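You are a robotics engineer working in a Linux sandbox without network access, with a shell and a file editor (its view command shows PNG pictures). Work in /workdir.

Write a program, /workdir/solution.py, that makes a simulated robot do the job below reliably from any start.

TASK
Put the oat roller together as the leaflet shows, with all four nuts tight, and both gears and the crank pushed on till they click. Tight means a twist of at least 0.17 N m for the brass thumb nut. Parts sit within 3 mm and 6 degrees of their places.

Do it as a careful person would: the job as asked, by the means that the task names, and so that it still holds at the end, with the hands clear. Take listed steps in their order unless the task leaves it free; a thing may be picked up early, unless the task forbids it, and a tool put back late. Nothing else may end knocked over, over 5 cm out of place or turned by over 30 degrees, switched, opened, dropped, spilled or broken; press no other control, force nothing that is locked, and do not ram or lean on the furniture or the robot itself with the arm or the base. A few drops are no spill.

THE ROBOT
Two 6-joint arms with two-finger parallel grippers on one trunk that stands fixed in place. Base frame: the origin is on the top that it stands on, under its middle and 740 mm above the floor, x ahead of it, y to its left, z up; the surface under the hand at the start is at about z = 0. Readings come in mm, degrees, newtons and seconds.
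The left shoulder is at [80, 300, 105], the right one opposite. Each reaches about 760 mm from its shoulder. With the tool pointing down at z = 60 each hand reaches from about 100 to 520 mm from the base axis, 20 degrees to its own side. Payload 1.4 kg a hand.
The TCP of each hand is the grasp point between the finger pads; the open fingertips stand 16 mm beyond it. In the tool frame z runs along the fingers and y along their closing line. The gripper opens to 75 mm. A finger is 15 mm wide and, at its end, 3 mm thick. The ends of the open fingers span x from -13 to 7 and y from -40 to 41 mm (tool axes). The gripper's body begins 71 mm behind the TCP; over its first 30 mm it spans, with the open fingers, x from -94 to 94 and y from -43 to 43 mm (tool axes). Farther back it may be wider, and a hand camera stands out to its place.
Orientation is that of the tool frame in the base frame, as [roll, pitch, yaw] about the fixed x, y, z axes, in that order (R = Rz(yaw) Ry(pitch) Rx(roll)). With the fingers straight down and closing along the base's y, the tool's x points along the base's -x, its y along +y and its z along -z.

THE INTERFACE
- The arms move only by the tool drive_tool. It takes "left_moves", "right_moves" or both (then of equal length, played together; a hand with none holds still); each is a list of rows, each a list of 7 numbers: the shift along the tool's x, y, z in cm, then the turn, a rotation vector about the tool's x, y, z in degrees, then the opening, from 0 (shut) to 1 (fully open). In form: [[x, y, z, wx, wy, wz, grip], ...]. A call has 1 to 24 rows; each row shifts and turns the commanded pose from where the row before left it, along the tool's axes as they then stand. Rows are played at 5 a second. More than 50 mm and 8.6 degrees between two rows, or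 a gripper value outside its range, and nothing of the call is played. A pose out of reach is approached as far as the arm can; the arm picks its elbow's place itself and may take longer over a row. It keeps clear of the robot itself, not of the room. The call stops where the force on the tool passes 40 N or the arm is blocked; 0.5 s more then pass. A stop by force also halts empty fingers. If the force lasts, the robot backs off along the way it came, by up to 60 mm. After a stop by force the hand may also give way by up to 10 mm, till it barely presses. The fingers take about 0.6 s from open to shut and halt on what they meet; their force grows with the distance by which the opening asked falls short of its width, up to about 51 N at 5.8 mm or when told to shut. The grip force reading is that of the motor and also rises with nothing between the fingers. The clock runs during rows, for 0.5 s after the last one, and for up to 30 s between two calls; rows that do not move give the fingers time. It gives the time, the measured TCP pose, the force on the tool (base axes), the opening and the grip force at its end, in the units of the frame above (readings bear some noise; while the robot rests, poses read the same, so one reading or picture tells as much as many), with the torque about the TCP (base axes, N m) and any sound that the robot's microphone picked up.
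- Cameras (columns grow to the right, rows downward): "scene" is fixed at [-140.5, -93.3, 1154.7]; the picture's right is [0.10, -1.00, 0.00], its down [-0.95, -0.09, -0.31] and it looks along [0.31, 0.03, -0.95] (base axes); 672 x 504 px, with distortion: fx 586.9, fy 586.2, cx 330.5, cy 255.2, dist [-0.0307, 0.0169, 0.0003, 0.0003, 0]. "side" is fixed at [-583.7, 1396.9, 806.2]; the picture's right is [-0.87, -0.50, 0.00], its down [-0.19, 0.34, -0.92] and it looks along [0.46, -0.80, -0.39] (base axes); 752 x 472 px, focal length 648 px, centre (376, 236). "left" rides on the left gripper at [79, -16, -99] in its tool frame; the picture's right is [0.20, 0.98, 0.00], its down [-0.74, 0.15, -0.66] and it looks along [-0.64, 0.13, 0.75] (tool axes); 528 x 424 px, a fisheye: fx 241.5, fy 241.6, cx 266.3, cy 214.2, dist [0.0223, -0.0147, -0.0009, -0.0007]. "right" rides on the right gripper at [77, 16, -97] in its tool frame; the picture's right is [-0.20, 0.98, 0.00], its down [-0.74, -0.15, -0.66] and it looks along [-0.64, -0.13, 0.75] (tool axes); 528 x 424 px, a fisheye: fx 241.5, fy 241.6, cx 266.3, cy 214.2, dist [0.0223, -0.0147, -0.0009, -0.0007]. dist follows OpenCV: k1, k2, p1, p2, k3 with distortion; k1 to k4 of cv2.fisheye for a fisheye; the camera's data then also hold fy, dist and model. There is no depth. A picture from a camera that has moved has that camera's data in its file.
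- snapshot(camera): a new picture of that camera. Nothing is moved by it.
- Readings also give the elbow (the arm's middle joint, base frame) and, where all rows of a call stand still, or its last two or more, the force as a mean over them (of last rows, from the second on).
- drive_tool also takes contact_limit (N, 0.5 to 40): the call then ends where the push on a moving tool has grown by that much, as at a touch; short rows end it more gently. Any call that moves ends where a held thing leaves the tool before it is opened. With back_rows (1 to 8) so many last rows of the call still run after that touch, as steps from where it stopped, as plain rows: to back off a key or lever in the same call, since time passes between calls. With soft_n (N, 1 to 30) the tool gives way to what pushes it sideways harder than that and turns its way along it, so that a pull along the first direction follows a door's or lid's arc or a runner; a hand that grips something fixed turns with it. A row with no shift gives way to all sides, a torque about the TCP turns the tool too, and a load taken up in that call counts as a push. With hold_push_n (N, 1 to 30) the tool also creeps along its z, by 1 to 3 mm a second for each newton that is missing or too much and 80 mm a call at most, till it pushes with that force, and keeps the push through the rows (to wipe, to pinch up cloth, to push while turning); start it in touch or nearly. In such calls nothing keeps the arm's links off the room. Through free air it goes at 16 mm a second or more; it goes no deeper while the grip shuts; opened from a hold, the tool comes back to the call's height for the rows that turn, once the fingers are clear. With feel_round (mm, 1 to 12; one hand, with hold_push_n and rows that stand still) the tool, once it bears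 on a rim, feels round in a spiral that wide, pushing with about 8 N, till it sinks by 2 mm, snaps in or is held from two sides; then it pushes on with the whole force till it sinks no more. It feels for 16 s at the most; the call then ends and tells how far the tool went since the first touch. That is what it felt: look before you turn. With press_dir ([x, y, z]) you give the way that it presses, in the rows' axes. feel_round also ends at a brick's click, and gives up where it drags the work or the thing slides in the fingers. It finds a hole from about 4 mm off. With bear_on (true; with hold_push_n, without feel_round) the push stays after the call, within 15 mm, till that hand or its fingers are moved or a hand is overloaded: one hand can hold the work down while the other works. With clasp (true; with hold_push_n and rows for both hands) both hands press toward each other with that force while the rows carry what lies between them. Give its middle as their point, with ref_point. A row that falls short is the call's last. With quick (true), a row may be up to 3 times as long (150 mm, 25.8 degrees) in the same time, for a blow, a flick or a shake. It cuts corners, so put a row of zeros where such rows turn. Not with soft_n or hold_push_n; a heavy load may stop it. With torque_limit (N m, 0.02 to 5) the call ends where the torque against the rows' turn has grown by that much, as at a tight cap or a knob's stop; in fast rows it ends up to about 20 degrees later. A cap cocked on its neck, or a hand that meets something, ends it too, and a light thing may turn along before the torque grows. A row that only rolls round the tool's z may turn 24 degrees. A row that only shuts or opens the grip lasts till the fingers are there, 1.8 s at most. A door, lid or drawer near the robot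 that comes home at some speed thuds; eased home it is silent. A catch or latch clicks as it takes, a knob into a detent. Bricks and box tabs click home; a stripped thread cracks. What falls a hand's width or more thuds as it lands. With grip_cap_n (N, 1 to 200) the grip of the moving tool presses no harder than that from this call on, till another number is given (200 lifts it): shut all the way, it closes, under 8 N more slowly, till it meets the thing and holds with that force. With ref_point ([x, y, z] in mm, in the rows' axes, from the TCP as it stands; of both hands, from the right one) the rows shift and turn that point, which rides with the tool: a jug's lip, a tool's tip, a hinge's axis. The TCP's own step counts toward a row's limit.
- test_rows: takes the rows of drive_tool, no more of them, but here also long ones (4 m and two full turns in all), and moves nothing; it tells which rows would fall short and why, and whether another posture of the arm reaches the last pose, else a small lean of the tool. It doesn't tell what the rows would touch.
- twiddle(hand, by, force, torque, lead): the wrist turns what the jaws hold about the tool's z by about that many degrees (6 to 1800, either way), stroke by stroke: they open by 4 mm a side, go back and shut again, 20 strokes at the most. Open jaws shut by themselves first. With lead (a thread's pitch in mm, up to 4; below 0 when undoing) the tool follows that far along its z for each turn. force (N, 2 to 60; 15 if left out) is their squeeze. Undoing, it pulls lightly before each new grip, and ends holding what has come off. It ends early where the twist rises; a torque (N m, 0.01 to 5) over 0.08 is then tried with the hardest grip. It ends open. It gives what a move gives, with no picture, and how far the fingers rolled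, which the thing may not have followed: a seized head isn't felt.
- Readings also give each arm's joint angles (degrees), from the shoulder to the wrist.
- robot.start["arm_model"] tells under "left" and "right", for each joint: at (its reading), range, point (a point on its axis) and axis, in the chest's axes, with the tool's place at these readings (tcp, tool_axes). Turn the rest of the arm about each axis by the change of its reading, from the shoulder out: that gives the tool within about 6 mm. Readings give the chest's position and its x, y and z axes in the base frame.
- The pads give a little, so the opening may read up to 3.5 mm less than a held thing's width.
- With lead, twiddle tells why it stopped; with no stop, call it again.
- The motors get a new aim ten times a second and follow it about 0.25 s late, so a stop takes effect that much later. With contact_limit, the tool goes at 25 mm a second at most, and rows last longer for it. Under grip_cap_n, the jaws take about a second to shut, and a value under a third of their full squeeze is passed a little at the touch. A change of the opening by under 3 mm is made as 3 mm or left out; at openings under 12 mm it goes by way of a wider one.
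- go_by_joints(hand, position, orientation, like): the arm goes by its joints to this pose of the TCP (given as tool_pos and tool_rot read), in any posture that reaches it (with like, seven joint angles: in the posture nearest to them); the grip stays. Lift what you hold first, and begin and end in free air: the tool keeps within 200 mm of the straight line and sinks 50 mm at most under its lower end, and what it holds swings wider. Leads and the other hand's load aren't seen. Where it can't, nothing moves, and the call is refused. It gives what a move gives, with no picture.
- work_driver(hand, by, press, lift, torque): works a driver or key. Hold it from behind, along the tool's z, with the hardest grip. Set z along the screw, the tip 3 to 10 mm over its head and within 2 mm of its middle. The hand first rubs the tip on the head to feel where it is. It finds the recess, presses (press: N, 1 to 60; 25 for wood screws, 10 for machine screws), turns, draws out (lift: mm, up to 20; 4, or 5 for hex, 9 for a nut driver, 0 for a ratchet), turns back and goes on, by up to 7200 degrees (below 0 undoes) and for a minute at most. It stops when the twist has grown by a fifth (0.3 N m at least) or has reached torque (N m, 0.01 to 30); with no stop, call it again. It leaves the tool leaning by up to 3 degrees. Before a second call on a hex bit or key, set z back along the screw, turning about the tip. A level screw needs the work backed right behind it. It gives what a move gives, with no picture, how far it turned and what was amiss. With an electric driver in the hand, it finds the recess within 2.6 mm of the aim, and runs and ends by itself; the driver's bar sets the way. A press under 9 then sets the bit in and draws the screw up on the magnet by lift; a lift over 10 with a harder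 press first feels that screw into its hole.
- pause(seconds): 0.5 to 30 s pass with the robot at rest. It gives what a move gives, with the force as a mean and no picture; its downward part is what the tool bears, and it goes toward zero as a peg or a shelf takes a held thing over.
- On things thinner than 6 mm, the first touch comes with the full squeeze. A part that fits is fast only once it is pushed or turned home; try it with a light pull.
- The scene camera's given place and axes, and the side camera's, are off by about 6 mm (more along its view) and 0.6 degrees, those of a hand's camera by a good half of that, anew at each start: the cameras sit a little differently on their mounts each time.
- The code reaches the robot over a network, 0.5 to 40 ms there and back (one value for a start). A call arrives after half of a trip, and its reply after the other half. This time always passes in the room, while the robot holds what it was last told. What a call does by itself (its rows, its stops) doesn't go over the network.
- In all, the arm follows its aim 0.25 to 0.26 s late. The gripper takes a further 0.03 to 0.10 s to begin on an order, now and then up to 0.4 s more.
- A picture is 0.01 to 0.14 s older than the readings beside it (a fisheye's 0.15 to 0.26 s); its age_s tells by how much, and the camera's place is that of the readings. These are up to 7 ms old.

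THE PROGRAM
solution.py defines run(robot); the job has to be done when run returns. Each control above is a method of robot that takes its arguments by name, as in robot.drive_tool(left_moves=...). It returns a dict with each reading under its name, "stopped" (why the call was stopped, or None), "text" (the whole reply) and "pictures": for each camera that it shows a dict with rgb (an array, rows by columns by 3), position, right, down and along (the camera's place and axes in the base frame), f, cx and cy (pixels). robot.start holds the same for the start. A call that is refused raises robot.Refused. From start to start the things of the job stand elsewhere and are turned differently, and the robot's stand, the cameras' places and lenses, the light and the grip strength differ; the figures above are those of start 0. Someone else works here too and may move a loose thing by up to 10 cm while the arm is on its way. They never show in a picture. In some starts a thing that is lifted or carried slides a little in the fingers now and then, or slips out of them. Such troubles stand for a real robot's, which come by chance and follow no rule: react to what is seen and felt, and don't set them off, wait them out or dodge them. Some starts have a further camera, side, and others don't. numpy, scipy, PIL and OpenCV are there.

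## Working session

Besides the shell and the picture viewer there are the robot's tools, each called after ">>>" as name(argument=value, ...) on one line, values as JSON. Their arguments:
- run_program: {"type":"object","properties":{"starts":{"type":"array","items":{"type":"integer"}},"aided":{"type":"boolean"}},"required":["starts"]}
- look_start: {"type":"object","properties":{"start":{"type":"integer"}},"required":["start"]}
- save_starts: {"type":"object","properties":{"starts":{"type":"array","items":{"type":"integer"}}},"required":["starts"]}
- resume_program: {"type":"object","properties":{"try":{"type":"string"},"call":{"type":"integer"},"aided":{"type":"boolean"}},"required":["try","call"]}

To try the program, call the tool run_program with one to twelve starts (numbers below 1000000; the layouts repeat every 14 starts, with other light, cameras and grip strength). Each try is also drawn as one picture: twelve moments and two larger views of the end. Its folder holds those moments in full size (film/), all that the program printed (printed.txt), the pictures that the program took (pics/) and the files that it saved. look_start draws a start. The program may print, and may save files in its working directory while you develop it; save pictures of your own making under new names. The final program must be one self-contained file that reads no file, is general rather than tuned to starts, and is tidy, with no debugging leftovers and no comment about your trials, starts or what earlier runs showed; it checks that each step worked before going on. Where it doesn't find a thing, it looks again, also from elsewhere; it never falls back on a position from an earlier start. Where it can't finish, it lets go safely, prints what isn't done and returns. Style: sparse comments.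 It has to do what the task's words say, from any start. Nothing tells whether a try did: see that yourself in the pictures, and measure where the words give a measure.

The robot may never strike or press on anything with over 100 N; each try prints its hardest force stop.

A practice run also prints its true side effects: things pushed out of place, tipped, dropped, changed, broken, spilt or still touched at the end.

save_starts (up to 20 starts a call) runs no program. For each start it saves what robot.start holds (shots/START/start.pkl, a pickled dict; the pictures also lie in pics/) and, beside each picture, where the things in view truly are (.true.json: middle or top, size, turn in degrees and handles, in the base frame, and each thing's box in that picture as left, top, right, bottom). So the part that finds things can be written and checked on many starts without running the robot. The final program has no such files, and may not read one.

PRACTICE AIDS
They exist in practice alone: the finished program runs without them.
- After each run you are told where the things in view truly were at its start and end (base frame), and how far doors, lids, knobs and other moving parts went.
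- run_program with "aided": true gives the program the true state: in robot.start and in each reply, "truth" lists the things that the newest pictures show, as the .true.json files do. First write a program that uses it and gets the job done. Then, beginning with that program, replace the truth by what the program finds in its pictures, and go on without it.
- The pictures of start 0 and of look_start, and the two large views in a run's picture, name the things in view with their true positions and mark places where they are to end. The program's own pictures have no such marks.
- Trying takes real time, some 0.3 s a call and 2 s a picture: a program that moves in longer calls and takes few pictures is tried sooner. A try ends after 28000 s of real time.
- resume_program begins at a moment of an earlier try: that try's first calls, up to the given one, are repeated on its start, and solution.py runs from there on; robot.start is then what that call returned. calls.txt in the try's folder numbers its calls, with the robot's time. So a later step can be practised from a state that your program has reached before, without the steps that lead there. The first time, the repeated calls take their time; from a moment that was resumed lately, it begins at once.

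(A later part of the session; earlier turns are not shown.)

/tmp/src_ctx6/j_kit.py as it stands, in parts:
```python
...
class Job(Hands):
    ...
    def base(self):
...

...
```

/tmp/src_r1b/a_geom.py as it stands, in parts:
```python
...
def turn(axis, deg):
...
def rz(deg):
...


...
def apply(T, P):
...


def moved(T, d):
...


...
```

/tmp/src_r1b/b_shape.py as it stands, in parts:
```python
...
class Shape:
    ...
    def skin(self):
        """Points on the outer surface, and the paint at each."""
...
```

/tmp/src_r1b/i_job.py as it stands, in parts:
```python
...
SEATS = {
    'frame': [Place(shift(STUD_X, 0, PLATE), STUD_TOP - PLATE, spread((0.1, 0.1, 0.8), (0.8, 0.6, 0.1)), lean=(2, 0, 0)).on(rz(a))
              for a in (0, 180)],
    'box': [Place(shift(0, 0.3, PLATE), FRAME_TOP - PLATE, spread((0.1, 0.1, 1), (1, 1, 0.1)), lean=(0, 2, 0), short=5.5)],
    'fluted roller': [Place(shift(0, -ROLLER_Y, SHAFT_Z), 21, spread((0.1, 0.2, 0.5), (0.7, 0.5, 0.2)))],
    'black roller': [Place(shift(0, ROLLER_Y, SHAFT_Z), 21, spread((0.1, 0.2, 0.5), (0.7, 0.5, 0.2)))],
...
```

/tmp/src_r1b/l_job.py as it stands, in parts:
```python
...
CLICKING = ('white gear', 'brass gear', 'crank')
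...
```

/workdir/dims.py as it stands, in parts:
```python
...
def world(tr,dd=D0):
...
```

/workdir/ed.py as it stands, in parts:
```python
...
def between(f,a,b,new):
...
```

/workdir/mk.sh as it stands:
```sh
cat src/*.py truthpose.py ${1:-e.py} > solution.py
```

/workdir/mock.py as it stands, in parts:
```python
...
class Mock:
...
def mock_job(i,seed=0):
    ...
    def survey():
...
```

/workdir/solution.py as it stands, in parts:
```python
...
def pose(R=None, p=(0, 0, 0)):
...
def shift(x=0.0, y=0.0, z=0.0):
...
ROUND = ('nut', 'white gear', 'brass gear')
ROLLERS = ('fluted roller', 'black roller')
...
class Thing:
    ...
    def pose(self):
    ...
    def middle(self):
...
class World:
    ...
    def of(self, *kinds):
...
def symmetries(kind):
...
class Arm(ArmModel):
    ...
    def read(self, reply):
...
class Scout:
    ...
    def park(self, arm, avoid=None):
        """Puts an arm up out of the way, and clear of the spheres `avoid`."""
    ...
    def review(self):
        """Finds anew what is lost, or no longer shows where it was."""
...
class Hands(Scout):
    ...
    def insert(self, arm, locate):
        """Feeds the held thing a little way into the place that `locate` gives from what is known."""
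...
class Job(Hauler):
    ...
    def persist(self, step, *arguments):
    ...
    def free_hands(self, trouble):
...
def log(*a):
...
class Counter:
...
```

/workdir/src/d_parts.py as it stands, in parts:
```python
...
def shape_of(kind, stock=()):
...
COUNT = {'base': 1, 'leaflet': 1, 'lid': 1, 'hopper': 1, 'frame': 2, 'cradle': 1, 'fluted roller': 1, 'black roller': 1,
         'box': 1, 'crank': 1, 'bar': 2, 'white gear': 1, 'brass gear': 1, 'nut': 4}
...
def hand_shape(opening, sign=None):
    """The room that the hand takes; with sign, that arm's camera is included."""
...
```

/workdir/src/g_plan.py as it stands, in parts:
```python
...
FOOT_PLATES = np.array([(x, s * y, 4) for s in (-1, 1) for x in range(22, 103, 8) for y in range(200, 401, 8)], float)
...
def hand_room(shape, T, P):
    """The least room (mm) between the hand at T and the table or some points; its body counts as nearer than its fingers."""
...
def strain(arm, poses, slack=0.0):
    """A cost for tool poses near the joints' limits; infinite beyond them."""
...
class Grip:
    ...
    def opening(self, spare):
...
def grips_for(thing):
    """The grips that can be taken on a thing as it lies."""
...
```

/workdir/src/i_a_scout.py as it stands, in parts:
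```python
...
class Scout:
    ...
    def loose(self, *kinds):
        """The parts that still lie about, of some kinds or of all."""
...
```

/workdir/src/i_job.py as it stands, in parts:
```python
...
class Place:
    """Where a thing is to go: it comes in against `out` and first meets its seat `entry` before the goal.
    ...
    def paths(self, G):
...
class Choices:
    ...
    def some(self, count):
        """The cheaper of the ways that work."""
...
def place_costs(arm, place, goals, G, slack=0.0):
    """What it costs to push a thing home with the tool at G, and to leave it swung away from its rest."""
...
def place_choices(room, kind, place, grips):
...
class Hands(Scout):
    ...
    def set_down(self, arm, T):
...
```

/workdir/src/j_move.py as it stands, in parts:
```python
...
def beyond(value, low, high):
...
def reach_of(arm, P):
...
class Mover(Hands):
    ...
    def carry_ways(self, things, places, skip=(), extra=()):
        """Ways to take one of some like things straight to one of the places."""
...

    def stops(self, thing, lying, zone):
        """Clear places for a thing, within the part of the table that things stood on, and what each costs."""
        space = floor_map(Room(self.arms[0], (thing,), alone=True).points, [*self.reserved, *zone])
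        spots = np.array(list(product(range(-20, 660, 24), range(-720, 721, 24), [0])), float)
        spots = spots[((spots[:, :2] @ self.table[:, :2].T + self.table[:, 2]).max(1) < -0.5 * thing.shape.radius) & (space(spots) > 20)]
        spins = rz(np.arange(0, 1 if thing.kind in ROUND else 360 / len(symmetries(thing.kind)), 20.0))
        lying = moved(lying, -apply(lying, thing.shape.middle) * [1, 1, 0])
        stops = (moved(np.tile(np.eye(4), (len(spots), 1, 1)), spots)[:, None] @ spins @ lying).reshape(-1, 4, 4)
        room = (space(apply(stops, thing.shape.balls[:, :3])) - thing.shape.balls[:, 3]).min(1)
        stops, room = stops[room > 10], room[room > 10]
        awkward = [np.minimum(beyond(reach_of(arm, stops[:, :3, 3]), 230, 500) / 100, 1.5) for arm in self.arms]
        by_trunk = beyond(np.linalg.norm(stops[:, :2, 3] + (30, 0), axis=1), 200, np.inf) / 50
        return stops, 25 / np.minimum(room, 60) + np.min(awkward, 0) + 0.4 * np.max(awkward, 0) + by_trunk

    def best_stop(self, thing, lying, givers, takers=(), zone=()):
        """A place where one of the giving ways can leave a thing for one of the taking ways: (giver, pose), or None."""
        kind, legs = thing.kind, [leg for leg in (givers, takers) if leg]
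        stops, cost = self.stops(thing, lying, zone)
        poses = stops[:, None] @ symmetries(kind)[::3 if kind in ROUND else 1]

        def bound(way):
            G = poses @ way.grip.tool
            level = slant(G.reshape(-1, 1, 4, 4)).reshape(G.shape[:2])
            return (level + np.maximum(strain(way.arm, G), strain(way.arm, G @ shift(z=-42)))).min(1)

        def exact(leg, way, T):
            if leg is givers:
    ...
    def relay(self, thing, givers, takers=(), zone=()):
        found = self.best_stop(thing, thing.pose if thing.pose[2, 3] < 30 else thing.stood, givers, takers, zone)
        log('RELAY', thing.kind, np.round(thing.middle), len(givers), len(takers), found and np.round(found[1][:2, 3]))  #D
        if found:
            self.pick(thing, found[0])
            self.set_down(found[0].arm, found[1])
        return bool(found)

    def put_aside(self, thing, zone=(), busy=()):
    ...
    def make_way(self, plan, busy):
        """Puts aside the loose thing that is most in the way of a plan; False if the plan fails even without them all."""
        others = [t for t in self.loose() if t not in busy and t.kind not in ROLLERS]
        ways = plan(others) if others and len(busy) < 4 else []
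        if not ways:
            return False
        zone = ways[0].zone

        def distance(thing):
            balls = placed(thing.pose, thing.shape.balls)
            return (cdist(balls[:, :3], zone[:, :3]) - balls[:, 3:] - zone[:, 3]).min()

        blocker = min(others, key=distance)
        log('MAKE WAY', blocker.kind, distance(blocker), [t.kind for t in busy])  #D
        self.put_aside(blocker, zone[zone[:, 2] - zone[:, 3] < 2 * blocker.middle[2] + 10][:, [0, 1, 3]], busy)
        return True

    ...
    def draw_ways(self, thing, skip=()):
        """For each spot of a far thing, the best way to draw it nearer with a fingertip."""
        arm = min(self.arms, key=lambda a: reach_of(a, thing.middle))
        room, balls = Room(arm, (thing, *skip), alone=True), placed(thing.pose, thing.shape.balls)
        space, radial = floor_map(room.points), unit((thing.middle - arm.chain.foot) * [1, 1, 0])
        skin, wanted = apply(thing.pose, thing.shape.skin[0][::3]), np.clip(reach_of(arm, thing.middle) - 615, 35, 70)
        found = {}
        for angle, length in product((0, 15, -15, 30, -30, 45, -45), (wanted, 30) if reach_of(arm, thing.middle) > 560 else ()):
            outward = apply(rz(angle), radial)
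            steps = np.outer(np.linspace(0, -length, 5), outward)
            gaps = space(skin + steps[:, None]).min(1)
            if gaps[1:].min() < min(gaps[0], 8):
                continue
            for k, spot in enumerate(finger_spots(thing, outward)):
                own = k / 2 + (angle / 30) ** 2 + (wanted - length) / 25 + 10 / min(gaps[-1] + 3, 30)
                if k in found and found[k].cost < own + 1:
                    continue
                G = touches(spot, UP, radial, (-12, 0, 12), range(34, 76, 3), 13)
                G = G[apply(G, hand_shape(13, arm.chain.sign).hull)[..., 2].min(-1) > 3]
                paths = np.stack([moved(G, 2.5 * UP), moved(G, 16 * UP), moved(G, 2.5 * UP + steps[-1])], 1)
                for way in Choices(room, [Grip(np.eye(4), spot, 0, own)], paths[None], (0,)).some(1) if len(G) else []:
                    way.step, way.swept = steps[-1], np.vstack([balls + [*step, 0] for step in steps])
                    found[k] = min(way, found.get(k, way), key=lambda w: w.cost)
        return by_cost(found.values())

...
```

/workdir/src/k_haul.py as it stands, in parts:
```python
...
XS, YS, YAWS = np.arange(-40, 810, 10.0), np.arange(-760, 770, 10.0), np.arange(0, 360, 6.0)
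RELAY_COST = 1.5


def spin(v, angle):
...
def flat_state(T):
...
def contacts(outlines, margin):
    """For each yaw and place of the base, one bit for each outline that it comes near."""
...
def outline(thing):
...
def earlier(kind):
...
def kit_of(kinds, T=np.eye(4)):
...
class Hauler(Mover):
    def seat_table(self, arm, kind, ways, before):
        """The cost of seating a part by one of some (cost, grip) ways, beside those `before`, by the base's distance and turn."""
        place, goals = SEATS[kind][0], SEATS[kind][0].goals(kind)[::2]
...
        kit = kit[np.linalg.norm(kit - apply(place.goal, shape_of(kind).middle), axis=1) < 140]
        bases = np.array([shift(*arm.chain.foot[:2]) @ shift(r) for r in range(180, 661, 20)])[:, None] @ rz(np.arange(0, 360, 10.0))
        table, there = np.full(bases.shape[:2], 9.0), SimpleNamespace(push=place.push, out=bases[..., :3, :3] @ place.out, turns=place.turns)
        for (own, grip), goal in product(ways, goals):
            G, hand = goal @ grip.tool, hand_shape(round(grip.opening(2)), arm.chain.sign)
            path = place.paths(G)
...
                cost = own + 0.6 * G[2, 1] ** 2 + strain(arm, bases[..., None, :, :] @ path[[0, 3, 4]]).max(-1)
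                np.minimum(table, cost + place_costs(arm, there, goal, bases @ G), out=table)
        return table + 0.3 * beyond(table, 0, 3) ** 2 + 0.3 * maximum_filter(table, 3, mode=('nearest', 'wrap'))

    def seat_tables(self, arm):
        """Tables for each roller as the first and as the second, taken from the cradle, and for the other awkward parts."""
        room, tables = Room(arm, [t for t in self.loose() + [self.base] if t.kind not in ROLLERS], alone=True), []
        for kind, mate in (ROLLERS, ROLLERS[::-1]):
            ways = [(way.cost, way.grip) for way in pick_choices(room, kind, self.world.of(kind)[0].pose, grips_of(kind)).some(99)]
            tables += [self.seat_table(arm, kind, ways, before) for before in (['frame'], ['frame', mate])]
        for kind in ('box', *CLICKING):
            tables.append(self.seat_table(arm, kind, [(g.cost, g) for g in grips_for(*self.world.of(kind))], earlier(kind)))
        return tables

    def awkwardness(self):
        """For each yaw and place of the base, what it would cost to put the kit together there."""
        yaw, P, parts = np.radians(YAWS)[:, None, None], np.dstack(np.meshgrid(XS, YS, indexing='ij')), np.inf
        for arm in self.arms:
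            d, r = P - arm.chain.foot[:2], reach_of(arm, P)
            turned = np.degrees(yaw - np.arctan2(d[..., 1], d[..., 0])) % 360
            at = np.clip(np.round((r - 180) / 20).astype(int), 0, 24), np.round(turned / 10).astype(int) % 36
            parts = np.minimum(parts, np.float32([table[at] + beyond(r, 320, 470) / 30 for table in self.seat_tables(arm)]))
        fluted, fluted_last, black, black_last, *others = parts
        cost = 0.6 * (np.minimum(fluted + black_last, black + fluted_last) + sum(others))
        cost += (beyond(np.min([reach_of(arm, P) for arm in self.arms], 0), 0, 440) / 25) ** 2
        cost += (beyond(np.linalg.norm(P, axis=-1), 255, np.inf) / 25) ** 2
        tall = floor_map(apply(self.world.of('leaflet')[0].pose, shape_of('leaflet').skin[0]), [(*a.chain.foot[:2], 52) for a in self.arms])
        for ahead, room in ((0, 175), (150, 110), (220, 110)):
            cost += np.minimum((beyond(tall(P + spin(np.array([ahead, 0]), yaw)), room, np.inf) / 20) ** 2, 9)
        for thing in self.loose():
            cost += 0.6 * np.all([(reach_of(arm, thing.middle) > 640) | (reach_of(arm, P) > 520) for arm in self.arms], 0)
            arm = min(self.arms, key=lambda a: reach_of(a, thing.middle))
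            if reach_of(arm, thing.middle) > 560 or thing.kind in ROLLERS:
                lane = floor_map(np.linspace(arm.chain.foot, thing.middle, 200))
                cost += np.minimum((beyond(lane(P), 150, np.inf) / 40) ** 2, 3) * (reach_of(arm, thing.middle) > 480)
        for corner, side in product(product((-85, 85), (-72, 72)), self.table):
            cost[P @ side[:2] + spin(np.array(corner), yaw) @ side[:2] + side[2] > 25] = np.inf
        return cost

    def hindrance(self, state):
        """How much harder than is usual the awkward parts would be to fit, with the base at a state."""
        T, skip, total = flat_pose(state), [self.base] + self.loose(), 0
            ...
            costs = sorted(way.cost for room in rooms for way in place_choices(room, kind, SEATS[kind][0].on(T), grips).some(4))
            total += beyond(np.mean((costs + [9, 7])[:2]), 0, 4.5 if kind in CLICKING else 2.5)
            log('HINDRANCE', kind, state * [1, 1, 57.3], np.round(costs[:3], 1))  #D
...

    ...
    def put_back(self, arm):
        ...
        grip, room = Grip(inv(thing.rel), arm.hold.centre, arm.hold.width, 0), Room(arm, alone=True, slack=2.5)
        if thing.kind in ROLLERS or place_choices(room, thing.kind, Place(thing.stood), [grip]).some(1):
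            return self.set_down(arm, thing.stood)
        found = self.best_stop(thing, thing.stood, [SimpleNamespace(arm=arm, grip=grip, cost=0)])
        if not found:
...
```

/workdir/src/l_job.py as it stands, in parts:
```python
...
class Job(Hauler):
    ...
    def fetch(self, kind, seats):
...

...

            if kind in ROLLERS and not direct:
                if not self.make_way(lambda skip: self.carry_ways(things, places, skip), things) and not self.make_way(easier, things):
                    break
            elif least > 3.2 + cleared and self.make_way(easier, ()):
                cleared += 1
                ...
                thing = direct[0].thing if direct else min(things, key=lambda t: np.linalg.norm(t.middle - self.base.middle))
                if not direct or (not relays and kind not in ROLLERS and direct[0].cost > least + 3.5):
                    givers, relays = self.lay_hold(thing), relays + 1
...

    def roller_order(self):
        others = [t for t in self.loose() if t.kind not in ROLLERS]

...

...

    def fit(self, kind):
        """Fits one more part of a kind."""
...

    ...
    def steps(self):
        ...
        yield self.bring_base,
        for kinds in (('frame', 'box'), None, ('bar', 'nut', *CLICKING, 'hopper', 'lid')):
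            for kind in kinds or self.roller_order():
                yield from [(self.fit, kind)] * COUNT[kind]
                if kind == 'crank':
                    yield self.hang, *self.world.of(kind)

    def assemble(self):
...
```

```bash
cd /workdir; cat src/h_marm.py; cat truthpose.py
```

```text
# ---------------------------------------------------------------- moving an arm

UP = np.array([0.0, 0.0, 1.0])
STIFFNESS = np.array([300, 440, 400, 11, 14.5, 11]) * np.pi / 180


class Trouble(Exception):
    """A step did not work; it may be tried again."""


class Arm(ArmModel):
    """`aim` is the commanded pose as far as it is known, `target` the readings it should lead to."""

    def __init__(self, robot, world, side):
        super().__init__(world, side)
        self.robot, self.clicked, self.hold, self.place = robot, False, None, None
        self.read(robot.start)
        self.target, self.aim, self.grip = self.q, self.chain.forward(self.q), self.opening
        self.push = None

    def read(self, reply):
        R = Rotation.from_euler('xyz', reply[self.side + '_tool_rot'], degrees=True).as_matrix()
        self.q = self.chain.inverse(pose(R, reply[self.side + '_tool_pos']))[0]
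        self.opening, self.squeeze = reply[self.side + '_opening'], reply[self.side + '_finger_force']
        self.force = np.array(reply.get(self.side + '_mean force', reply[self.side + '_force']), float)
        self.torque = np.array(reply[self.side + '_wrist_torque'], float)
        self.stopped = reply.get('stopped')
        self.clicked |= any(sound in line for line in reply.get('text', '').split('\n') if 'heard' in line for sound in ('snap', 'click'))
        self.note(reply)  #D

    @property
    def held(self):
        return next((t for t in self.world.things if t.parent is self), None)

    def give(self, q, push=None):
        """How far the soft joints must be aimed beyond q to carry the load and put a (point, force) on it."""
        loads = [push] if push else []
        if self.held and self.load:
            loads.append((apply(self.held.rel, self.held.shape.middle), self.load * UP))
        return sum((self.chain.effort(q, *load) for load in loads), np.zeros(np.shape(q))) / STIFFNESS

    def resync(self):
        self.target, self.push = self.q, None
        self.aim = self.chain.forward(self.q + self.give(self.q))

    def play(self, aims, grips, **options):
        rows, stride = [], 3 if options.get('quick') else 1
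        for B, grip in zip(aims, grips):
            d, a = gap(self.aim, B)
            count, A = int(max(d / 48, a / 8.3) / stride) + 1, self.aim
            for k in range(count):
                C = blend(A, B, (k + 1) / count)
                step, self.aim = twist_of(inv(self.aim) @ C), C
                rows.append([*map(float, step[3:] / 10), *map(float, np.degrees(step[:3])), min(grip, 75) / 75])
        self.grip = grips[-1]
        calls = -(-len(rows) // 24)
        for k in range(calls):
            part = rows[k * len(rows) // calls:(k + 1) * len(rows) // calls]
            reply = self.robot.drive_tool(**{self.side + '_moves': part}, **options)
            self.read(reply)
            if self.held and self.load and self.opening < max(self.hold.width - 6, 0.8):
                self.lose()
            if self.stopped or 'out of reach' in reply['text']:
                self.stopped = self.stopped or 'out of reach'
                self.resync()
                return False
        return True

    def lose(self):
        thing, self.load = self.held, 0.0
        self.world.put_on_table(thing, moved(thing.pose, -thing.middle[2] * UP), 30, 30)
        thing.lost = True
        self.resync()
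        raise Trouble('the %s slipped out of the fingers' % thing.kind)

    def follow(self, way, pace=35, trust=0.5, push=None, grip=None, rest=2, **options):
        """Goes through joint waypoints; in free air, `trust` of the remaining error is learnt."""
        way = [self.target, *way]
        Q = np.vstack([np.linspace(a, b, int(np.abs(a - b).max()) + 2) for a, b in zip(way, way[1:])])
        share = np.linspace(0, 1, len(Q))[:, None]
        Q = Q + share * self.give(Q, push) + (1 - share) * self.give(Q, self.push)
        T = self.chain.forward(Q)
        turns = np.degrees(np.linalg.norm(log_rot(np.swapaxes(T[:-1, :3, :3], 1, 2) @ T[1:, :3, :3]), axis=1))
        time = np.cumsum(np.r_[0, np.maximum(np.linalg.norm(np.diff(T[:, :3, 3], axis=0), axis=1) / pace,
                                             turns / (20 if options.get('quick') else min(7.5, pace / 2))) + 1e-9])
        count = int(time[-1] + 1 + 1.2 * (time[-1] > 1))
        speed = np.minimum(np.minimum(np.arange(count), np.arange(count)[::-1]) + 1, 2.0)
        at = np.cumsum(speed) / speed.sum() * time[-1]
        aims = self.chain.forward(np.stack([np.interp(at, time, joint) for joint in Q.T], -1))
        aims = [*aims, *[aims[-1]] * rest]
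        self.target, self.push = way[-1], push
        if not self.play(aims, [self.grip if grip is None else grip] * len(aims), **options):
            return False
        self.aim = blend(self.aim, self.chain.forward(self.q + self.give(self.q, push)), trust)
        return True

    def line(self, T, pace=12, **options):
        A = self.tool_at(self.target)
        count = int(max(gap(A, T)) / 5) + 1
        Q, margin = self.joints_for(np.array([blend(A, T, (k + 1) / count) for k in range(count)]))
        if margin.min() < -3:
            raise Trouble('a pose is out of reach')
        return self.follow(np.clip(Q, Q_LOW - 1, Q_HIGH + 1), pace, **options)

    def retreat(self, distance=36):
        """Draws the hand back along its fingers, as far as the joints allow."""
        ways = [self.pose @ shift(z=-distance * k) for k in (1, 0.8, 0.6)] + [moved(self.pose, distance * k * UP) for k in (0.7, 0.4)]
        for T in ways:
            if self.joints_for(T)[1] > -2.5:
                return self.line(T, 8)

    def settle(self, T, point, free=UP, within=0.35):
        """Brings a point of the tool frame to where T has it; along `free` a larger error is let pass."""
        for _ in range(5):
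            error = apply(self.pose, point) - apply(T, point)
            if np.linalg.norm(error - 0.65 * free * (error @ free)) < within and gap(self.pose, T)[1] < 0.5:
                break
            self.line(T, trust=0.6)
        log('settle', np.round(error, 2))  #D

    def travel(self, q, grip=None):
        self.grip = max(self.grip, grip or 0)
        way = Room(self).route(self.target, q)
        if way is None:
            raise Trouble('no clear way for the %s arm' % self.side)
        if not self.follow(way[1:], 32 if self.held else 42, grip=grip):
            raise Trouble('the %s arm was stopped on its way: %s' % (self.side, self.stopped))

    def fingers(self, opening, **options):
        return self.play([self.aim] * 2, [opening] * 2, **options)

    def picture(self):
        self.forget_play(np.exp(-np.abs(self.q - self.seen_at).max() / 15))
        self.seen_at = self.q
        return self.robot.snapshot(camera=self.side)['pictures'][self.side]

    def look(self, view=None, skip=None):
        self.view, things = view or View(self.picture()), [t for t in self.world.things if t is not skip]
        before = self.camera  #D
        for _ in range(1 if self.settled else 2):
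            tracks = self.world.observe(self, self.view, things, self.held is None and self.opening > 12)
            self.looks += sum(t.quality > 0.5 for t in tracks) > 2
        self.drawn(tracks, before)  #D
KIND={'oat roller base':'base','side frame':'frame','bearing bar':'bar','fluted roller':'fluted roller','black roller':'black roller','oat hopper':'hopper','hopper lid':'lid','flake box':'box','brass gear':'brass gear','white gear':'white gear','roller crank':'crank','brass thumb nut':'nut'}
def true_pose(t):
    k=KIND[t['name']]; x,y,z=t['centre']; a=t['yaw']
    if k=='frame': return shift(x,y,0)@rz(a)@shift(-7)
    if k=='box': return shift(x,y,0)@rz(a)@shift(0,10.5)
    if k=='fluted roller': return shift(x,y,25.5)@rz(a+90)@shift(-14)
    if k=='black roller': return shift(x,y,25.5)@rz(a+90)@shift(-7)
    if k=='crank': return shift(x,y,11)@rz(a-90)@rx(90)@shift(-30.5,0,27.5)
    return shift(x,y,0)@rz(a)
def true_world(tr):
    W=[(KIND[t['name']],true_pose(t)) for t in tr if t['name'] in KIND]; d=dict(W)
    if 'fluted roller' in d and 'black roller' in d:
        c=(d['fluted roller'][:3,3]+d['black roller'][:3,3])/2; W.append(('cradle',pose(d['fluted roller'][:3,:3],[c[0],c[1],0])))
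    return W
```

```bash
cd /workdir; export OMP_NUM_THREADS=1 OPENBLAS_NUM_THREADS=1; python3 - <<'E'
import sys; sys.path.insert(0,'/workdir'); from ed import *
sub('src/j_move.py',"360 / len(symmetries(thing.kind)), 20.0))","360 if thing.kind in ROLLERS else 360 / len(symmetries(thing.kind)), 20.0))")
sub('src/j_move.py',"stops, room = stops[room > 10], room[room > 10]","stops, room = (x[room > (22 if thing.kind in ROLLERS else 10)] for x in (stops, room))")
sub('src/j_move.py',"[::3 if kind in ROUND else 1]","[::3 if kind in ROUND else 36 if kind in ROLLERS else 1]")
sub('src/j_move.py',"""        found = self.best_stop(thing, thing.pose if thing.pose[2, 3] < 30 else thing.stood, givers, takers, zone)
""","""        lying = shift(z=15.5) if thing.kind in ROLLERS else thing.pose if thing.pose[2, 3] < 30 else thing.stood
        found = self.best_stop(thing, lying, givers, takers, zone)
""")
E
cat > e_roll.py <<'E'


def run(robot):
    robot = Counter(robot)
    job = Job(robot)
    job.persist(job.survey)
    def tr(k):
        r = robot.pause(seconds=5); r = robot.snapshot(camera='scene')
        log('TR', Counter.last.get('clock'), [(np.round(t['centre'], 1), round(t['yaw'], 1)) for t in r['truth'] if t['name'] == k])
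    for kind in ROLLERS * 2:
        t = job.world.of(kind)[0]
        try:
            job.review()
            job.put_aside(t, [(*t.middle[:2], 40)])
            log('believed', t.middle, t.match)
            for a in job.arms: job.park(a)
            for _ in range(3): tr(kind)
        except Exception as e:
            job.free_hands(e)
E
sh mk.sh e_roll.py; python3 -c "import ast;ast.parse(open('solution.py').read())"
```

```text
(no output)
```

>>> run_program(starts=[2,3], aided=true)

```text
start 2: the program ran to its end; ended at 284 s after 127 calls; force stops 0; side effects: none; picture: runs/024_start2/film.png
truly, at the start (base frame, mm): oat roller base middle [230.0, -333.0, 62.0], turned -63.0 degrees; side frame middle [411.0, -301.0, 41.0], turned 164.0 degrees; bearing bar middle [491.0, 61.0, 11.0], turned -33.0 degrees; side frame middle [162.0, -134.0, 41.0], turned 101.0 degrees; bearing bar middle [190.0, -7.0, 11.0], turned -65.0 degrees; fluted roller middle [274.0, -544.0, 26.0], turned 172.0 degrees; black roller middle [334.0, -545.0, 26.0], turned 172.0 degrees; oat hopper middle [528.0, -543.0, 38.0], turned 63.0 degrees; hopper lid middle [464.0, -728.0, 17.0], turned 178.0 degrees; flake box middle [448.0, -84.0, 20.0], turned 50.0 degrees; brass gear middle [54.0, -605.0, 6.0], turned -77.0 degrees; white gear middle [103.0, -523.0, 6.0], turned -141.0 degrees; roller crank middle [206.0, -777.0, 11.0], turned 5.0 degrees; brass thumb nut middle [300.0, -186.0, 8.0], turned -15.0 degrees; brass thumb nut middle [330.0, -20.0, 8.0], turned 141.0 degrees; brass thumb nut middle [157.0, 86.0, 8.0], turned 179.0 degrees
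truly, at the end (base frame, mm): oat roller base middle [230.0, -333.0, 62.0], turned -63.0 degrees; side frame middle [411.0, -301.0, 41.0], turned 164.0 degrees; bearing bar middle [491.0, 61.0, 11.0], turned -33.0 degrees; side frame middle [162.0, -134.0, 41.0], turned 101.0 degrees; bearing bar middle [190.0, -7.0, 11.0], turned -65.0 degrees; fluted roller middle [303.0, -96.0, 15.0], turned -110.0 degrees; black roller middle [374.0, 97.0, 15.0], turned 11.0 degrees; oat hopper middle [528.0, -543.0, 38.0], turned 63.0 degrees; hopper lid middle [464.0, -728.0, 17.0], turned 178.0 degrees; flake box middle [448.0, -84.0, 20.0], turned 50.0 degrees; brass gear middle [54.0, -605.0, 6.0], turned -77.0 degrees; white gear middle [103.0, -523.0, 6.0], turned -141.0 degrees; roller crank middle [206.0, -777.0, 11.0], turned 5.0 degrees; brass thumb nut middle [300.0, -186.0, 8.0], turned -15.0 degrees; brass thumb nut middle [330.0, -20.0, 8.0], turned 141.0 degrees; brass thumb nut middle [157.0, 86.0, 8.0], turned 179.0 degrees

start 3: the program ran to its end; ended at 264 s after 115 calls; force stops 0; side effects: none; picture: runs/024_start3/film.png
truly, at the start (base frame, mm): oat roller base middle [371.0, -335.0, 62.0], turned 164.0 degrees; side frame middle [186.0, -350.0, 41.0], turned 126.0 degrees; bearing bar middle [456.0, 66.0, 11.0], turned 79.0 degrees; side frame middle [130.0, -116.0, 41.0], turned -37.0 degrees; bearing bar middle [298.0, -109.0, 11.0], turned -16.0 degrees; fluted roller middle [251.0, -536.0, 26.0], turned 168.0 degrees; black roller middle [311.0, -542.0, 26.0], turned 168.0 degrees; oat hopper middle [421.0, -506.0, 38.0], turned 13.0 degrees; hopper lid middle [600.0, -564.0, 17.0], turned -8.0 degrees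; flake box middle [440.0, -118.0, 20.0], turned 157.0 degrees; brass gear middle [102.0, -506.0, 6.0], turned 124.0 degrees; white gear middle [424.0, -619.0, 6.0], turned -175.0 degrees; roller crank middle [338.0, -805.0, 11.0], turned -13.0 degrees; brass thumb nut middle [330.0, 28.0, 8.0], turned 180.0 degrees; brass thumb nut middle [151.0, -253.0, 8.0], turned -53.0 degrees; brass thumb nut middle [337.0, 144.0, 8.0], turned -15.0 degrees
truly, at the end (base frame, mm): oat roller base middle [371.0, -335.0, 62.0], turned 164.0 degrees; side frame middle [186.0, -350.0, 41.0], turned 126.0 degrees; bearing bar middle [456.0, 66.0, 11.0], turned 79.0 degrees; side frame middle [130.0, -116.0, 41.0], turned -37.0 degrees; bearing bar middle [298.0, -109.0, 11.0], turned -16.0 degrees; fluted roller middle [272.0, 235.0, 15.0], turned 90.0 degrees; black roller middle [177.0, 90.0, 15.0], turned -10.0 degrees; oat hopper middle [421.0, -506.0, 38.0], turned 13.0 degrees; hopper lid middle [600.0, -564.0, 17.0], turned -8.0 degrees; flake box middle [440.0, -118.0, 20.0], turned 157.0 degrees; white gear middle [424.0, -619.0, 6.0], turned -175.0 degrees; roller crank middle [338.0, -805.0, 11.0], turned -13.0 degrees; brass thumb nut middle [330.0, 28.0, 8.0], turned 180.0 degrees; brass thumb nut middle [151.0, -253.0, 8.0], turned -53.0 degrees; brass thumb nut middle [337.0, 144.0, 8.0], turned -15.0 degrees; brass thumb nut middle [315.0, -191.0, 8.0], turned 94.0 degrees
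```

```bash
cd /workdir; for s in 2 3; do echo == $s; grep -E "TR |believed|RELAY|PICK|CARRY|TROUB|closed" runs/024_start$s/log.txt | cut -c1-200; done
```

```text
== 2
22 84 RELAY fluted roller [ 261. -546.   26.] 8 0 [310.  85.]
22 84 PICK fluted roller right [ 263. -533.   26.] tool z [-0.04 -0.26 -0.97] x [ 0.13  0.96 -0.26] centre [0. 0. 0.] cost 0.07 0.56 6
31 96 closed 30.2 for 31 rel [ 0.1 -0.   0.   0.3 -0.3  0.2]
33 99 CARRY fluted roller 0.6 tool z [ 0.13  0.23 -0.97]
41 117 believed [317.85  95.17  15.48] 0.5414883900354845
44 123 TR 125.1 [(array([327.,  95.,  15.]), -30.0)]
46 127 TR 130.7 [(array([327.,  95.,  15.]), -30.0)]
48 130 TR 136.2 [(array([327.,  95.,  15.]), -30.0)]
49 132 RELAY black roller [ 322. -548.   26.] 8 0 [241. 163.]
49 132 PICK black roller right [ 323. -542.   26.] tool z [-0.07 -0.49 -0.87] x [ 0.12  0.86 -0.49] centre [0. 0. 0.] cost 0.3 0.76 6
58 142 closed 30.2 for 31 rel [ 0.1  0.1  0.1 -0.4  0.2  0.3]
60 145 CARRY black roller 0.6 tool z [ 0.25  0.43 -0.87]
68 165 believed [243.58 169.17  15.49] 0.8665098533026714
71 171 TR 177.8 [(array([253., 167.,  15.]), -29.0)]
73 174 TR 183.3 [(array([253., 167.,  15.]), -29.0)]
75 178 TR 188.8 [(array([253., 167.,  15.]), -29.0)]
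76 179 RELAY fluted roller [318.  95.  15.] 16 0 [280. -92.]
76 179 PICK fluted roller right [311.  84.  15.] tool z [ 0.13  0.22 -0.97] x [-0.49 -0.83 -0.26] centre [0. 0. 0.] cost 0.07 0.61 6
87 191 closed 30.1 for 31 rel [ 0.1 -0.  -0.1 -0.6  0.1 -0.1]
89 193 CARRY fluted roller 0.5 tool z [ 0.24 -0.09 -0.97]
96 207 believed [291.81 -96.62  15.5 ] 0.7505380947890613
99 214 TR 228.4 [(array([303., -96.,  15.]), -110.0)]
101 217 TR 233.9 [(array([303., -96.,  15.]), -110.0)]
103 221 TR 239.5 [(array([303., -96.,  15.]), -110.0)]
104 222 RELAY black roller [243. 168.  15.] 16 0 [365.  90.]
104 222 PICK black roller left [240. 163.  15.] tool z [-0.13 -0.23 -0.97] x [ 0.48  0.84 -0.26] centre [0. 0. 0.] cost 0.07 0.64 6
111 232 closed 30.1 for 31 rel [ 0.   0.1  0.1 -0.3  0.4 -0. ]
113 235 CARRY black roller 0.6 tool z [ 0.05 -0.26 -0.97]
120 246 believed [364.79  96.92  15.48] 0.8100205443278015
123 252 TR 273.3 [(array([374.,  97.,  15.]), 11.0)]
125 256 TR 278.8 [(array([374.,  97.,  15.]), 11.0)]
127 259 TR 284.3 [(array([374.,  97.,  15.]), 11.0)]
== 3
17 76 RELAY fluted roller [ 249. -533.   26.] 8 0 [214.  85.]
17 76 PICK fluted roller right [ 252. -521.   26.] tool z [-0.06 -0.25 -0.97] x [ 0.21  0.94 -0.26] centre [0. 0. 0.] cost 0.07 0.57 6
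23 83 closed 30.1 for 31 rel [ 0.1  0.   0.1  0.3 -0.2  0.1]
25 86 CARRY fluted roller 0.5 tool z [ 0.13  0.23 -0.96]
33 104 believed [219.42  96.21  15.51] 0.682622373996898
36 111 TR 106.0 [(array([224.,  91.,  15.]), -29.0)]
38 114 TR 111.5 [(array([224.,  91.,  15.]), -29.0)]
40 118 TR 117.1 [(array([224.,  91.,  15.]), -29.0)]
41 120 RELAY black roller [ 307. -540.   25.] 8 0 [241. -29.]
41 120 PICK black roller right [ 308. -534.   25.] tool z [-0.05 -0.25 -0.97] x [ 0.21  0.95 -0.25] centre [0. 0. 0.] cost 0.07 0.59 6
49 129 closed 30.1 for 31 rel [-0.1  0.1 -0.3  0.3 -0.   0.5]
51 133 CARRY black roller 0.5 tool z [ 0.13  0.22 -0.97]
59 154 believed [244.03 -24.3   15.45] 0.8460046748378197
62 160 TR 158.4 [(array([248., -29.,  15.]), -30.0)]
64 164 TR 163.9 [(array([248., -29.,  15.]), -30.0)]
66 167 TR 169.5 [(array([248., -29.,  15.]), -30.0)]
67 169 RELAY fluted roller [219.  96.  15.] 16 0 [281. 240.]
67 169 PICK fluted roller left [212.  85.  15.] tool z [-0.13 -0.22 -0.97] x [ 0.47  0.84 -0.26] centre [0. 0. 0.] cost 0.07 0.6 6
76 179 closed 30.1 for 31 rel [-0.2  0.2 -0.3 -0.4 -0.4 -0.1]
78 182 CARRY fluted roller 0.5 tool z [ 0.25  0.   -0.97]
85 196 believed [267.77 239.66  15.52] 0.7126624473762282
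88 202 TR 208.6 [(array([272., 235.,  15.]), 90.0)]
90 206 TR 214.2 [(array([272., 235.,  15.]), 90.0)]
92 209 TR 219.7 [(array([272., 235.,  15.]), 90.0)]
93 211 RELAY black roller [244. -25.  15.] 16 0 [171.  90.]
93 211 PICK black roller right [241. -30.  15.] tool z [ 0.13  0.22 -0.97] x [-0.49 -0.83 -0.26] centre [0. 0. 0.] cost 0.07 0.54 6
99 220 closed 30.1 for 31 rel [ 0.1  0.1  0.   0.3  0.1 -0. ]
101 223 CARRY black roller 0.5 tool z [ 0.05  0.25 -0.97]
108 234 believed [172.26  95.54  15.47] 0.8539848693406298
111 241 TR 252.6 [(array([177.,  90.,  15.]), -10.0)]
113 245 TR 258.1 [(array([177.,  90.,  15.]), -10.0)]
115 249 TR 263.7 [(array([177.,  90.,  15.]), -10.0)]
```

```bash
cd /workdir; export OMP_NUM_THREADS=1 OPENBLAS_NUM_THREADS=1; python3 - <<'E'
import sys; sys.path.insert(0,'/workdir'); from ed import *
between('src/k_haul.py',"    def seat_table(self","    def awkwardness(self",'''    def seat_table(self, arm, kind, before):
        """The cost of seating a part beside those `before`, by the base's distance from an arm and its turn."""
        place, goals = SEATS[kind][0], SEATS[kind][0].goals(kind)[::2]
        kit = np.vstack([apply(T, shape.skin[0]) for shape, T in kit_of(before)])
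        kit = kit[np.linalg.norm(kit - apply(place.goal, shape_of(kind).middle), axis=1) < 140]
        bases = np.array([shift(*arm.chain.foot[:2]) @ shift(r) for r in range(180, 661, 20)])[:, None] @ rz(np.arange(0, 360, 10.0))
        table, there = np.full(bases.shape[:2], 9.0), SimpleNamespace(push=place.push, out=bases[..., :3, :3] @ place.out, turns=place.turns)
        for grip, goal in product(grips_for(*self.world.of(kind)), goals):
            G, hand = goal @ grip.tool, hand_shape(round(grip.opening(2)), arm.chain.sign)
            path = place.paths(G)
            if G[2, 2] < -0.15 and all(hand_room(hand, T, kit) > 2 for T in path):
                cost = grip.cost + 0.6 * G[2, 1] ** 2 + strain(arm, bases[..., None, :, :] @ path[[0, 3, 4]]).max(-1)
                np.minimum(table, cost + place_costs(arm, there, goal, bases @ G), out=table)
        return table + 0.3 * beyond(table, 0, 3) ** 2 + 0.3 * maximum_filter(table, 3, mode=('nearest', 'wrap'))

''')
sub('src/k_haul.py',"""            parts = np.minimum(parts, np.float32([table[at] + beyond(r, 320, 470) / 30 for table in self.seat_tables(arm)]))
        fluted, fluted_last, black, black_last, *others = parts
        cost = 0.6 * (np.minimum(fluted + black_last, black + fluted_last) + sum(others))
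""","""            tables = [self.seat_table(arm, kind, earlier(kind)) for kind in AWKWARD]
            parts = np.minimum(parts, np.float32([table[at] + beyond(r, 320, 470) / 30 for table in tables]))
        cost = 0.6 * parts.sum(0)
""")
sub('src/k_haul.py',"RELAY_COST = 1.5\n","RELAY_COST = 1.5\nAWKWARD = ('box', 'black roller', *CLICKING)\n")
sub('src/k_haul.py',"for kind in ('box', *CLICKING):\n            rooms","for kind in AWKWARD:\n            rooms")
sub('src/k_haul.py',"0, 4.5 if kind in CLICKING else 2.5)","0, 4.5 if kind in CLICKING else 3)")
sub('src/k_haul.py',"""        if thing.kind in ROLLERS or place_choices(room, thing.kind, Place(thing.stood), [grip]).some(1):
            return self.set_down(arm, thing.stood)
        found = self.best_stop(thing, thing.stood, [""","""        if place_choices(room, thing.kind, Place(thing.stood), [grip]).some(1):
            return self.set_down(arm, thing.stood)
        found = self.best_stop(thing, [""")
sub('src/j_move.py',"""        lying = shift(z=15.5) if thing.kind in ROLLERS else thing.pose if thing.pose[2, 3] < 30 else thing.stood
        found = self.best_stop(thing, lying, givers""","""        found = self.best_stop(thing, givers""")
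sub('src/j_move.py',"def best_stop(self, thing, lying, givers","def best_stop(self, thing, givers")
sub('src/j_move.py',"self.stops(thing, lying, zone)","self.stops(thing, zone)")
sub('src/j_move.py',"def stops(self, thing, lying, zone)","def stops(self, thing, zone)")
sub('src/j_move.py',"""        lying = moved(lying, -apply""","""        lying = shift(z=15.5) if thing.kind in ROLLERS else thing.pose if thing.parent is None and thing.pose[2, 3] < 20 else thing.stood
        lying = moved(lying, -apply""")
sub('src/j_move.py',"others = [t for t in self.loose() if t not in busy and t.kind not in ROLLERS]","others = [t for t in self.loose() if t not in busy]")
sub('src/j_move.py',"if reach_of(arm, thing.middle) > 560 else ()","if reach_of(arm, thing.middle) > 560 and thing.pose[2, 3] < 20 else ()")
sub('src/l_job.py',"""            if kind in ROLLERS and not direct:
                if not self.make_way(lambda skip: self.carry_ways(things, places, skip), things) and not self.make_way(easier, things):
                    break
            elif least >""","""            if least >""")
sub('src/l_job.py',"(not relays and kind not in ROLLERS and direct[0].cost > least + 3.5)","not relays and direct[0].cost > least + 3.5")
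between('src/l_job.py',"    def roller_order(self","    def fit(self",'')
sub('src/l_job.py',"""        for kinds in (('frame', 'box'), None, ('bar', 'nut', *CLICKING, 'hopper', 'lid')):
            for kind in kinds or self.roller_order():
                yield from [(self.fit, kind)] * COUNT[kind]
                if kind == 'crank':
                    yield self.hang, *self.world.of(kind)
""","""        for kind in SEATS:
            yield from [(self.fit, kind)] * COUNT[kind]
            if kind == 'crank':
                yield self.hang, *self.world.of(kind)
""")
E
cat > /tmp/w11.py <<'E'
exec(open('/workdir/mock.py').read().split("if __name__")[0])
for L in map(int,sys.argv[1:]):
  job=mock_job(L,5); job.survey(); self=job
  yaw, P, parts = np.radians(YAWS)[:, None, None], np.dstack(np.meshgrid(XS, YS, indexing='ij')), np.inf
  for arm in self.arms:
    d, r = P - arm.chain.foot[:2], reach_of(arm, P)
    turned = np.degrees(yaw - np.arctan2(d[..., 1], d[..., 0])) % 360
    at = np.clip(np.round((r - 180) / 20).astype(int), 0, 24), np.round(turned / 10).astype(int) % 36
    t=time.time()
    tb=[self.seat_table(arm,k,earlier(k)) for k in AWKWARD]+[self.seat_table(arm,'fluted roller',['frame','box','black roller']),self.seat_table(arm,'fluted roller',['frame','box'])]; print(time.time()-t)
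    parts = np.minimum(parts, np.float32([table[at] + beyond(r, 320, 470) / 30 for table in tb]))
  aw=job.awkwardness(); print('L',L,'cradle',np.round(flat_state(job.world.of('cradle')[0].pose)*[1,1,57.3]),'leaflet',np.round(flat_state(job.world.of('leaflet')[0].pose)*[1,1,57.3]),'base',np.round(flat_state(job.base.pose)*[1,1,57.3]))
  fixed=[outline(t) for t in job.world.known if t.kind in ('cradle','leaflet')]+[*np.split(FOOT_PLATES, 2)]
  aw[contacts(fixed,8)>0]=99
  for k in range(0,60,2):
    i,j=np.unravel_index(aw[k].argmin(),aw[k].shape); p=parts[:,k,i,j]
    print('%4d (%4d,%4d) %.1f rest %.1f'%(YAWS[k],XS[i],YS[j],aw[k,i,j],aw[k,i,j]-0.6*p[:5].sum()),np.round(p,1))
E
python3 /tmp/w11.py 11 10
```

```text
10.339295625686646
7.970576286315918
L 11 cradle [ 451. -545.  -72.] leaflet [468.  18.  44.] base [ 288. -434. -157.]
   0 ( 230, -90) 25.3 rest 2.8 [ 3.3  1.5  6.3 22.5  3.9  2.   0.5]
  12 ( 210,-100) 27.6 rest 4.5 [ 7.   1.5  3.8 22.5  3.8  2.   0.5]
  24 ( 230, -90) 32.9 rest 10.4 [ 6.4  1.5  3.1 22.5  3.9  2.   0.4]
  36 ( 200,-150) 35.6 rest 3.6 [22.5  1.4  2.5 22.5  4.3  2.2  0.6]
  48 ( 200,-150) 35.6 rest 3.6 [22.5  1.3  2.3 22.5  4.7  2.2  0.6]
  60 ( 200,-140) 34.8 rest 2.9 [22.5  1.3  1.8 22.5  5.   2.2  0.5]
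  72 ( 180,-120) 25.2 rest 4.0 [22.5  1.3  2.3  5.1  4.3  2.7  0.6]
  84 ( 210,-140) 21.5 rest 1.4 [22.5  1.4  2.6  3.2  3.7  3.8  0.7]
  96 ( 220,  20) 16.2 rest 3.4 [4.9 1.4 5.7 5.3 4.  2.6 0.5]
 108 ( 240,   0) 13.4 rest 2.2 [5.  1.5 5.2 3.3 3.6 2.2 0.5]
 120 ( 260, -10) 12.3 rest 1.6 [5.  1.5 3.6 3.9 3.7 1.9 0.5]
 132 ( 240,   0) 13.0 rest 2.3 [2.  1.7 2.6 7.8 3.7 1.7 0.5]
 144 ( 320, -80) 12.5 rest 1.3 [5.3 1.7 1.7 5.3 4.6 1.5 0.5]
 156 ( 340, -80) 12.8 rest 2.6 [3.6 1.5 1.5 4.1 6.3 1.4 0.5]
 168 ( 360,-110) 12.3 rest 1.6 [3.  1.4 2.4 4.5 6.5 2.4 0.6]
 180 ( 350,-100) 10.9 rest 1.5 [2.4 1.4 2.7 3.5 5.6 2.1 0.6]
 192 ( 330,-100) 9.2 rest 1.2 [1.8 1.5 3.  3.  4.2 1.8 0.6]
 204 ( 290, -50) 9.7 rest 1.2 [1.3 1.5 4.5 2.6 4.2 1.5 0.5]
 216 ( 260, -10) 11.2 rest 1.3 [1.3 1.5 5.6 4.  4.2 1.7 0.6]
 228 ( 250,  10) 11.3 rest 1.9 [1.4 1.7 5.1 3.2 4.2 1.7 0.5]
 240 ( 250,  20) 12.0 rest 2.6 [1.4 2.  3.6 3.9 4.7 1.6 0.5]
 252 ( 250,  20) 13.1 rest 2.3 [1.4 2.  2.7 6.7 5.3 1.5 0.5]
 264 ( 200,  70) 17.2 rest 4.9 [3.1 3.5 2.6 6.2 5.2 1.7 0.7]
 276 ( 310,-100) 19.8 rest 1.2 [ 1.5  2.1  2.5  2.5 22.5  1.4  0.5]
 288 ( 260, -50) 19.8 rest 1.2 [ 1.5  2.1  2.5  2.5 22.5  1.6  0.5]
 300 ( 250, -20) 19.9 rest 1.2 [ 1.5  2.1  2.5  2.5 22.5  1.6  0.5]
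 312 ( 210,   0) 16.3 rest 4.8 [1.4 1.5 4.5 2.6 9.  1.7 0.5]
 324 ( 230, -10) 13.0 rest 2.2 [1.4 1.4 6.4 3.1 5.7 1.7 0.5]
 336 ( 190,  80) 19.5 rest 9.4 [1.4 2.  4.6 2.7 6.1 1.5 0.6]
 348 ( 200, -20) 29.2 rest 7.5 [ 1.7  1.5 22.5  6.7  3.8  2.   0.5]
9.433622360229492
7.949970006942749
L 10 cradle [ 606. -367.  -24.] leaflet [492. 141.  49.] base [ 481. -222.  -42.]
   0 ( 240, -90) 23.5 rest 1.2 [ 3.1  1.5  6.3 22.5  3.9  2.   0.5]
  12 ( 250, -80) 21.8 rest 1.2 [ 2.7  1.5  3.8 22.5  3.8  2.   0.5]
  24 ( 250, -50) 22.6 rest 1.3 [ 4.3  1.6  3.2 22.5  4.   1.6  0.4]
  36 ( 210, -20) 26.9 rest 5.5 [ 4.2  1.7  2.8 22.5  4.7  1.5  0.4]
  48 ( 250,-130) 33.0 rest 1.2 [22.5  1.3  2.4 22.5  4.3  2.1  0.6]
  60 ( 250,-130) 32.8 rest 1.2 [22.5  1.3  1.8 22.5  4.7  2.3  0.6]
  72 ( 180,-120) 25.2 rest 3.9 [22.5  1.3  2.3  5.1  4.3  2.7  0.6]
  84 ( 210,-140) 21.5 rest 1.4 [22.5  1.4  2.6  3.2  3.7  3.8  0.7]
  96 ( 220,  20) 16.2 rest 3.4 [4.9 1.4 5.7 5.3 4.  2.6 0.5]
 108 ( 240,   0) 13.4 rest 2.2 [5.  1.5 5.2 3.3 3.6 2.2 0.5]
 120 ( 260, -10) 12.1 rest 1.5 [5.  1.5 3.6 3.9 3.7 1.9 0.5]
 132 ( 300,  20) 12.2 rest 1.5 [5.  1.5 3.6 3.9 3.8 1.9 0.5]
 144 ( 280,  30) 12.2 rest 1.5 [2.  1.5 2.6 7.8 4.  1.7 0.5]
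 156 ( 360, -50) 11.1 rest 1.2 [3.5 1.4 1.4 4.2 5.9 1.4 0.5]
 168 ( 380, -50) 9.8 rest 1.2 [1.7 1.4 1.6 3.3 6.4 1.5 0.6]
 180 ( 380, -40) 8.8 rest 1.2 [1.5 1.3 1.9 2.7 5.2 1.3 0.5]
 192 ( 390, -20) 8.3 rest 1.2 [1.4 1.4 2.3 2.5 4.2 1.3 0.5]
 204 ( 360,  10) 8.2 rest 1.2 [1.3 1.5 2.5 2.5 3.8 1.5 0.5]
 216 ( 330,  40) 8.8 rest 1.2 [1.3 1.5 3.1 3.  3.8 1.6 0.5]
 228 ( 310,  50) 9.3 rest 1.2 [1.3 1.7 3.4 3.2 3.9 1.7 0.6]
 240 ( 300,  60) 9.7 rest 1.2 [1.4 1.9 3.1 3.5 4.3 1.7 0.5]
 252 ( 300,  70) 10.1 rest 1.2 [1.4 2.  2.5 4.2 4.7 1.6 0.5]
 264 ( 290,  90) 11.0 rest 1.3 [1.5 2.3 1.8 4.3 6.1 1.5 0.7]
 276 ( 280, 100) 13.8 rest 1.4 [1.8 2.9 1.5 4.7 9.9 1.3 0.7]
 288 ( 320,  40) 19.5 rest 1.2 [ 1.1  2.2  2.3  2.4 22.5  1.4  0.5]
 300 ( 290,  70) 19.7 rest 1.2 [ 1.4  2.2  2.3  2.3 22.5  1.4  0.6]
 312 ( 210,   0) 16.3 rest 4.8 [1.4 1.5 4.5 2.6 9.  1.7 0.5]
 324 ( 260,  40) 12.1 rest 1.2 [1.4 1.6 4.6 2.7 8.  1.5 0.5]
 336 ( 200, 110) 13.1 rest 2.3 [1.4 2.1 4.5 2.5 7.4 1.4 0.6]
 348 ( 240,  70) 22.3 rest 1.2 [ 1.4  2.1 22.5  4.4  4.8  1.5  0.6]
```

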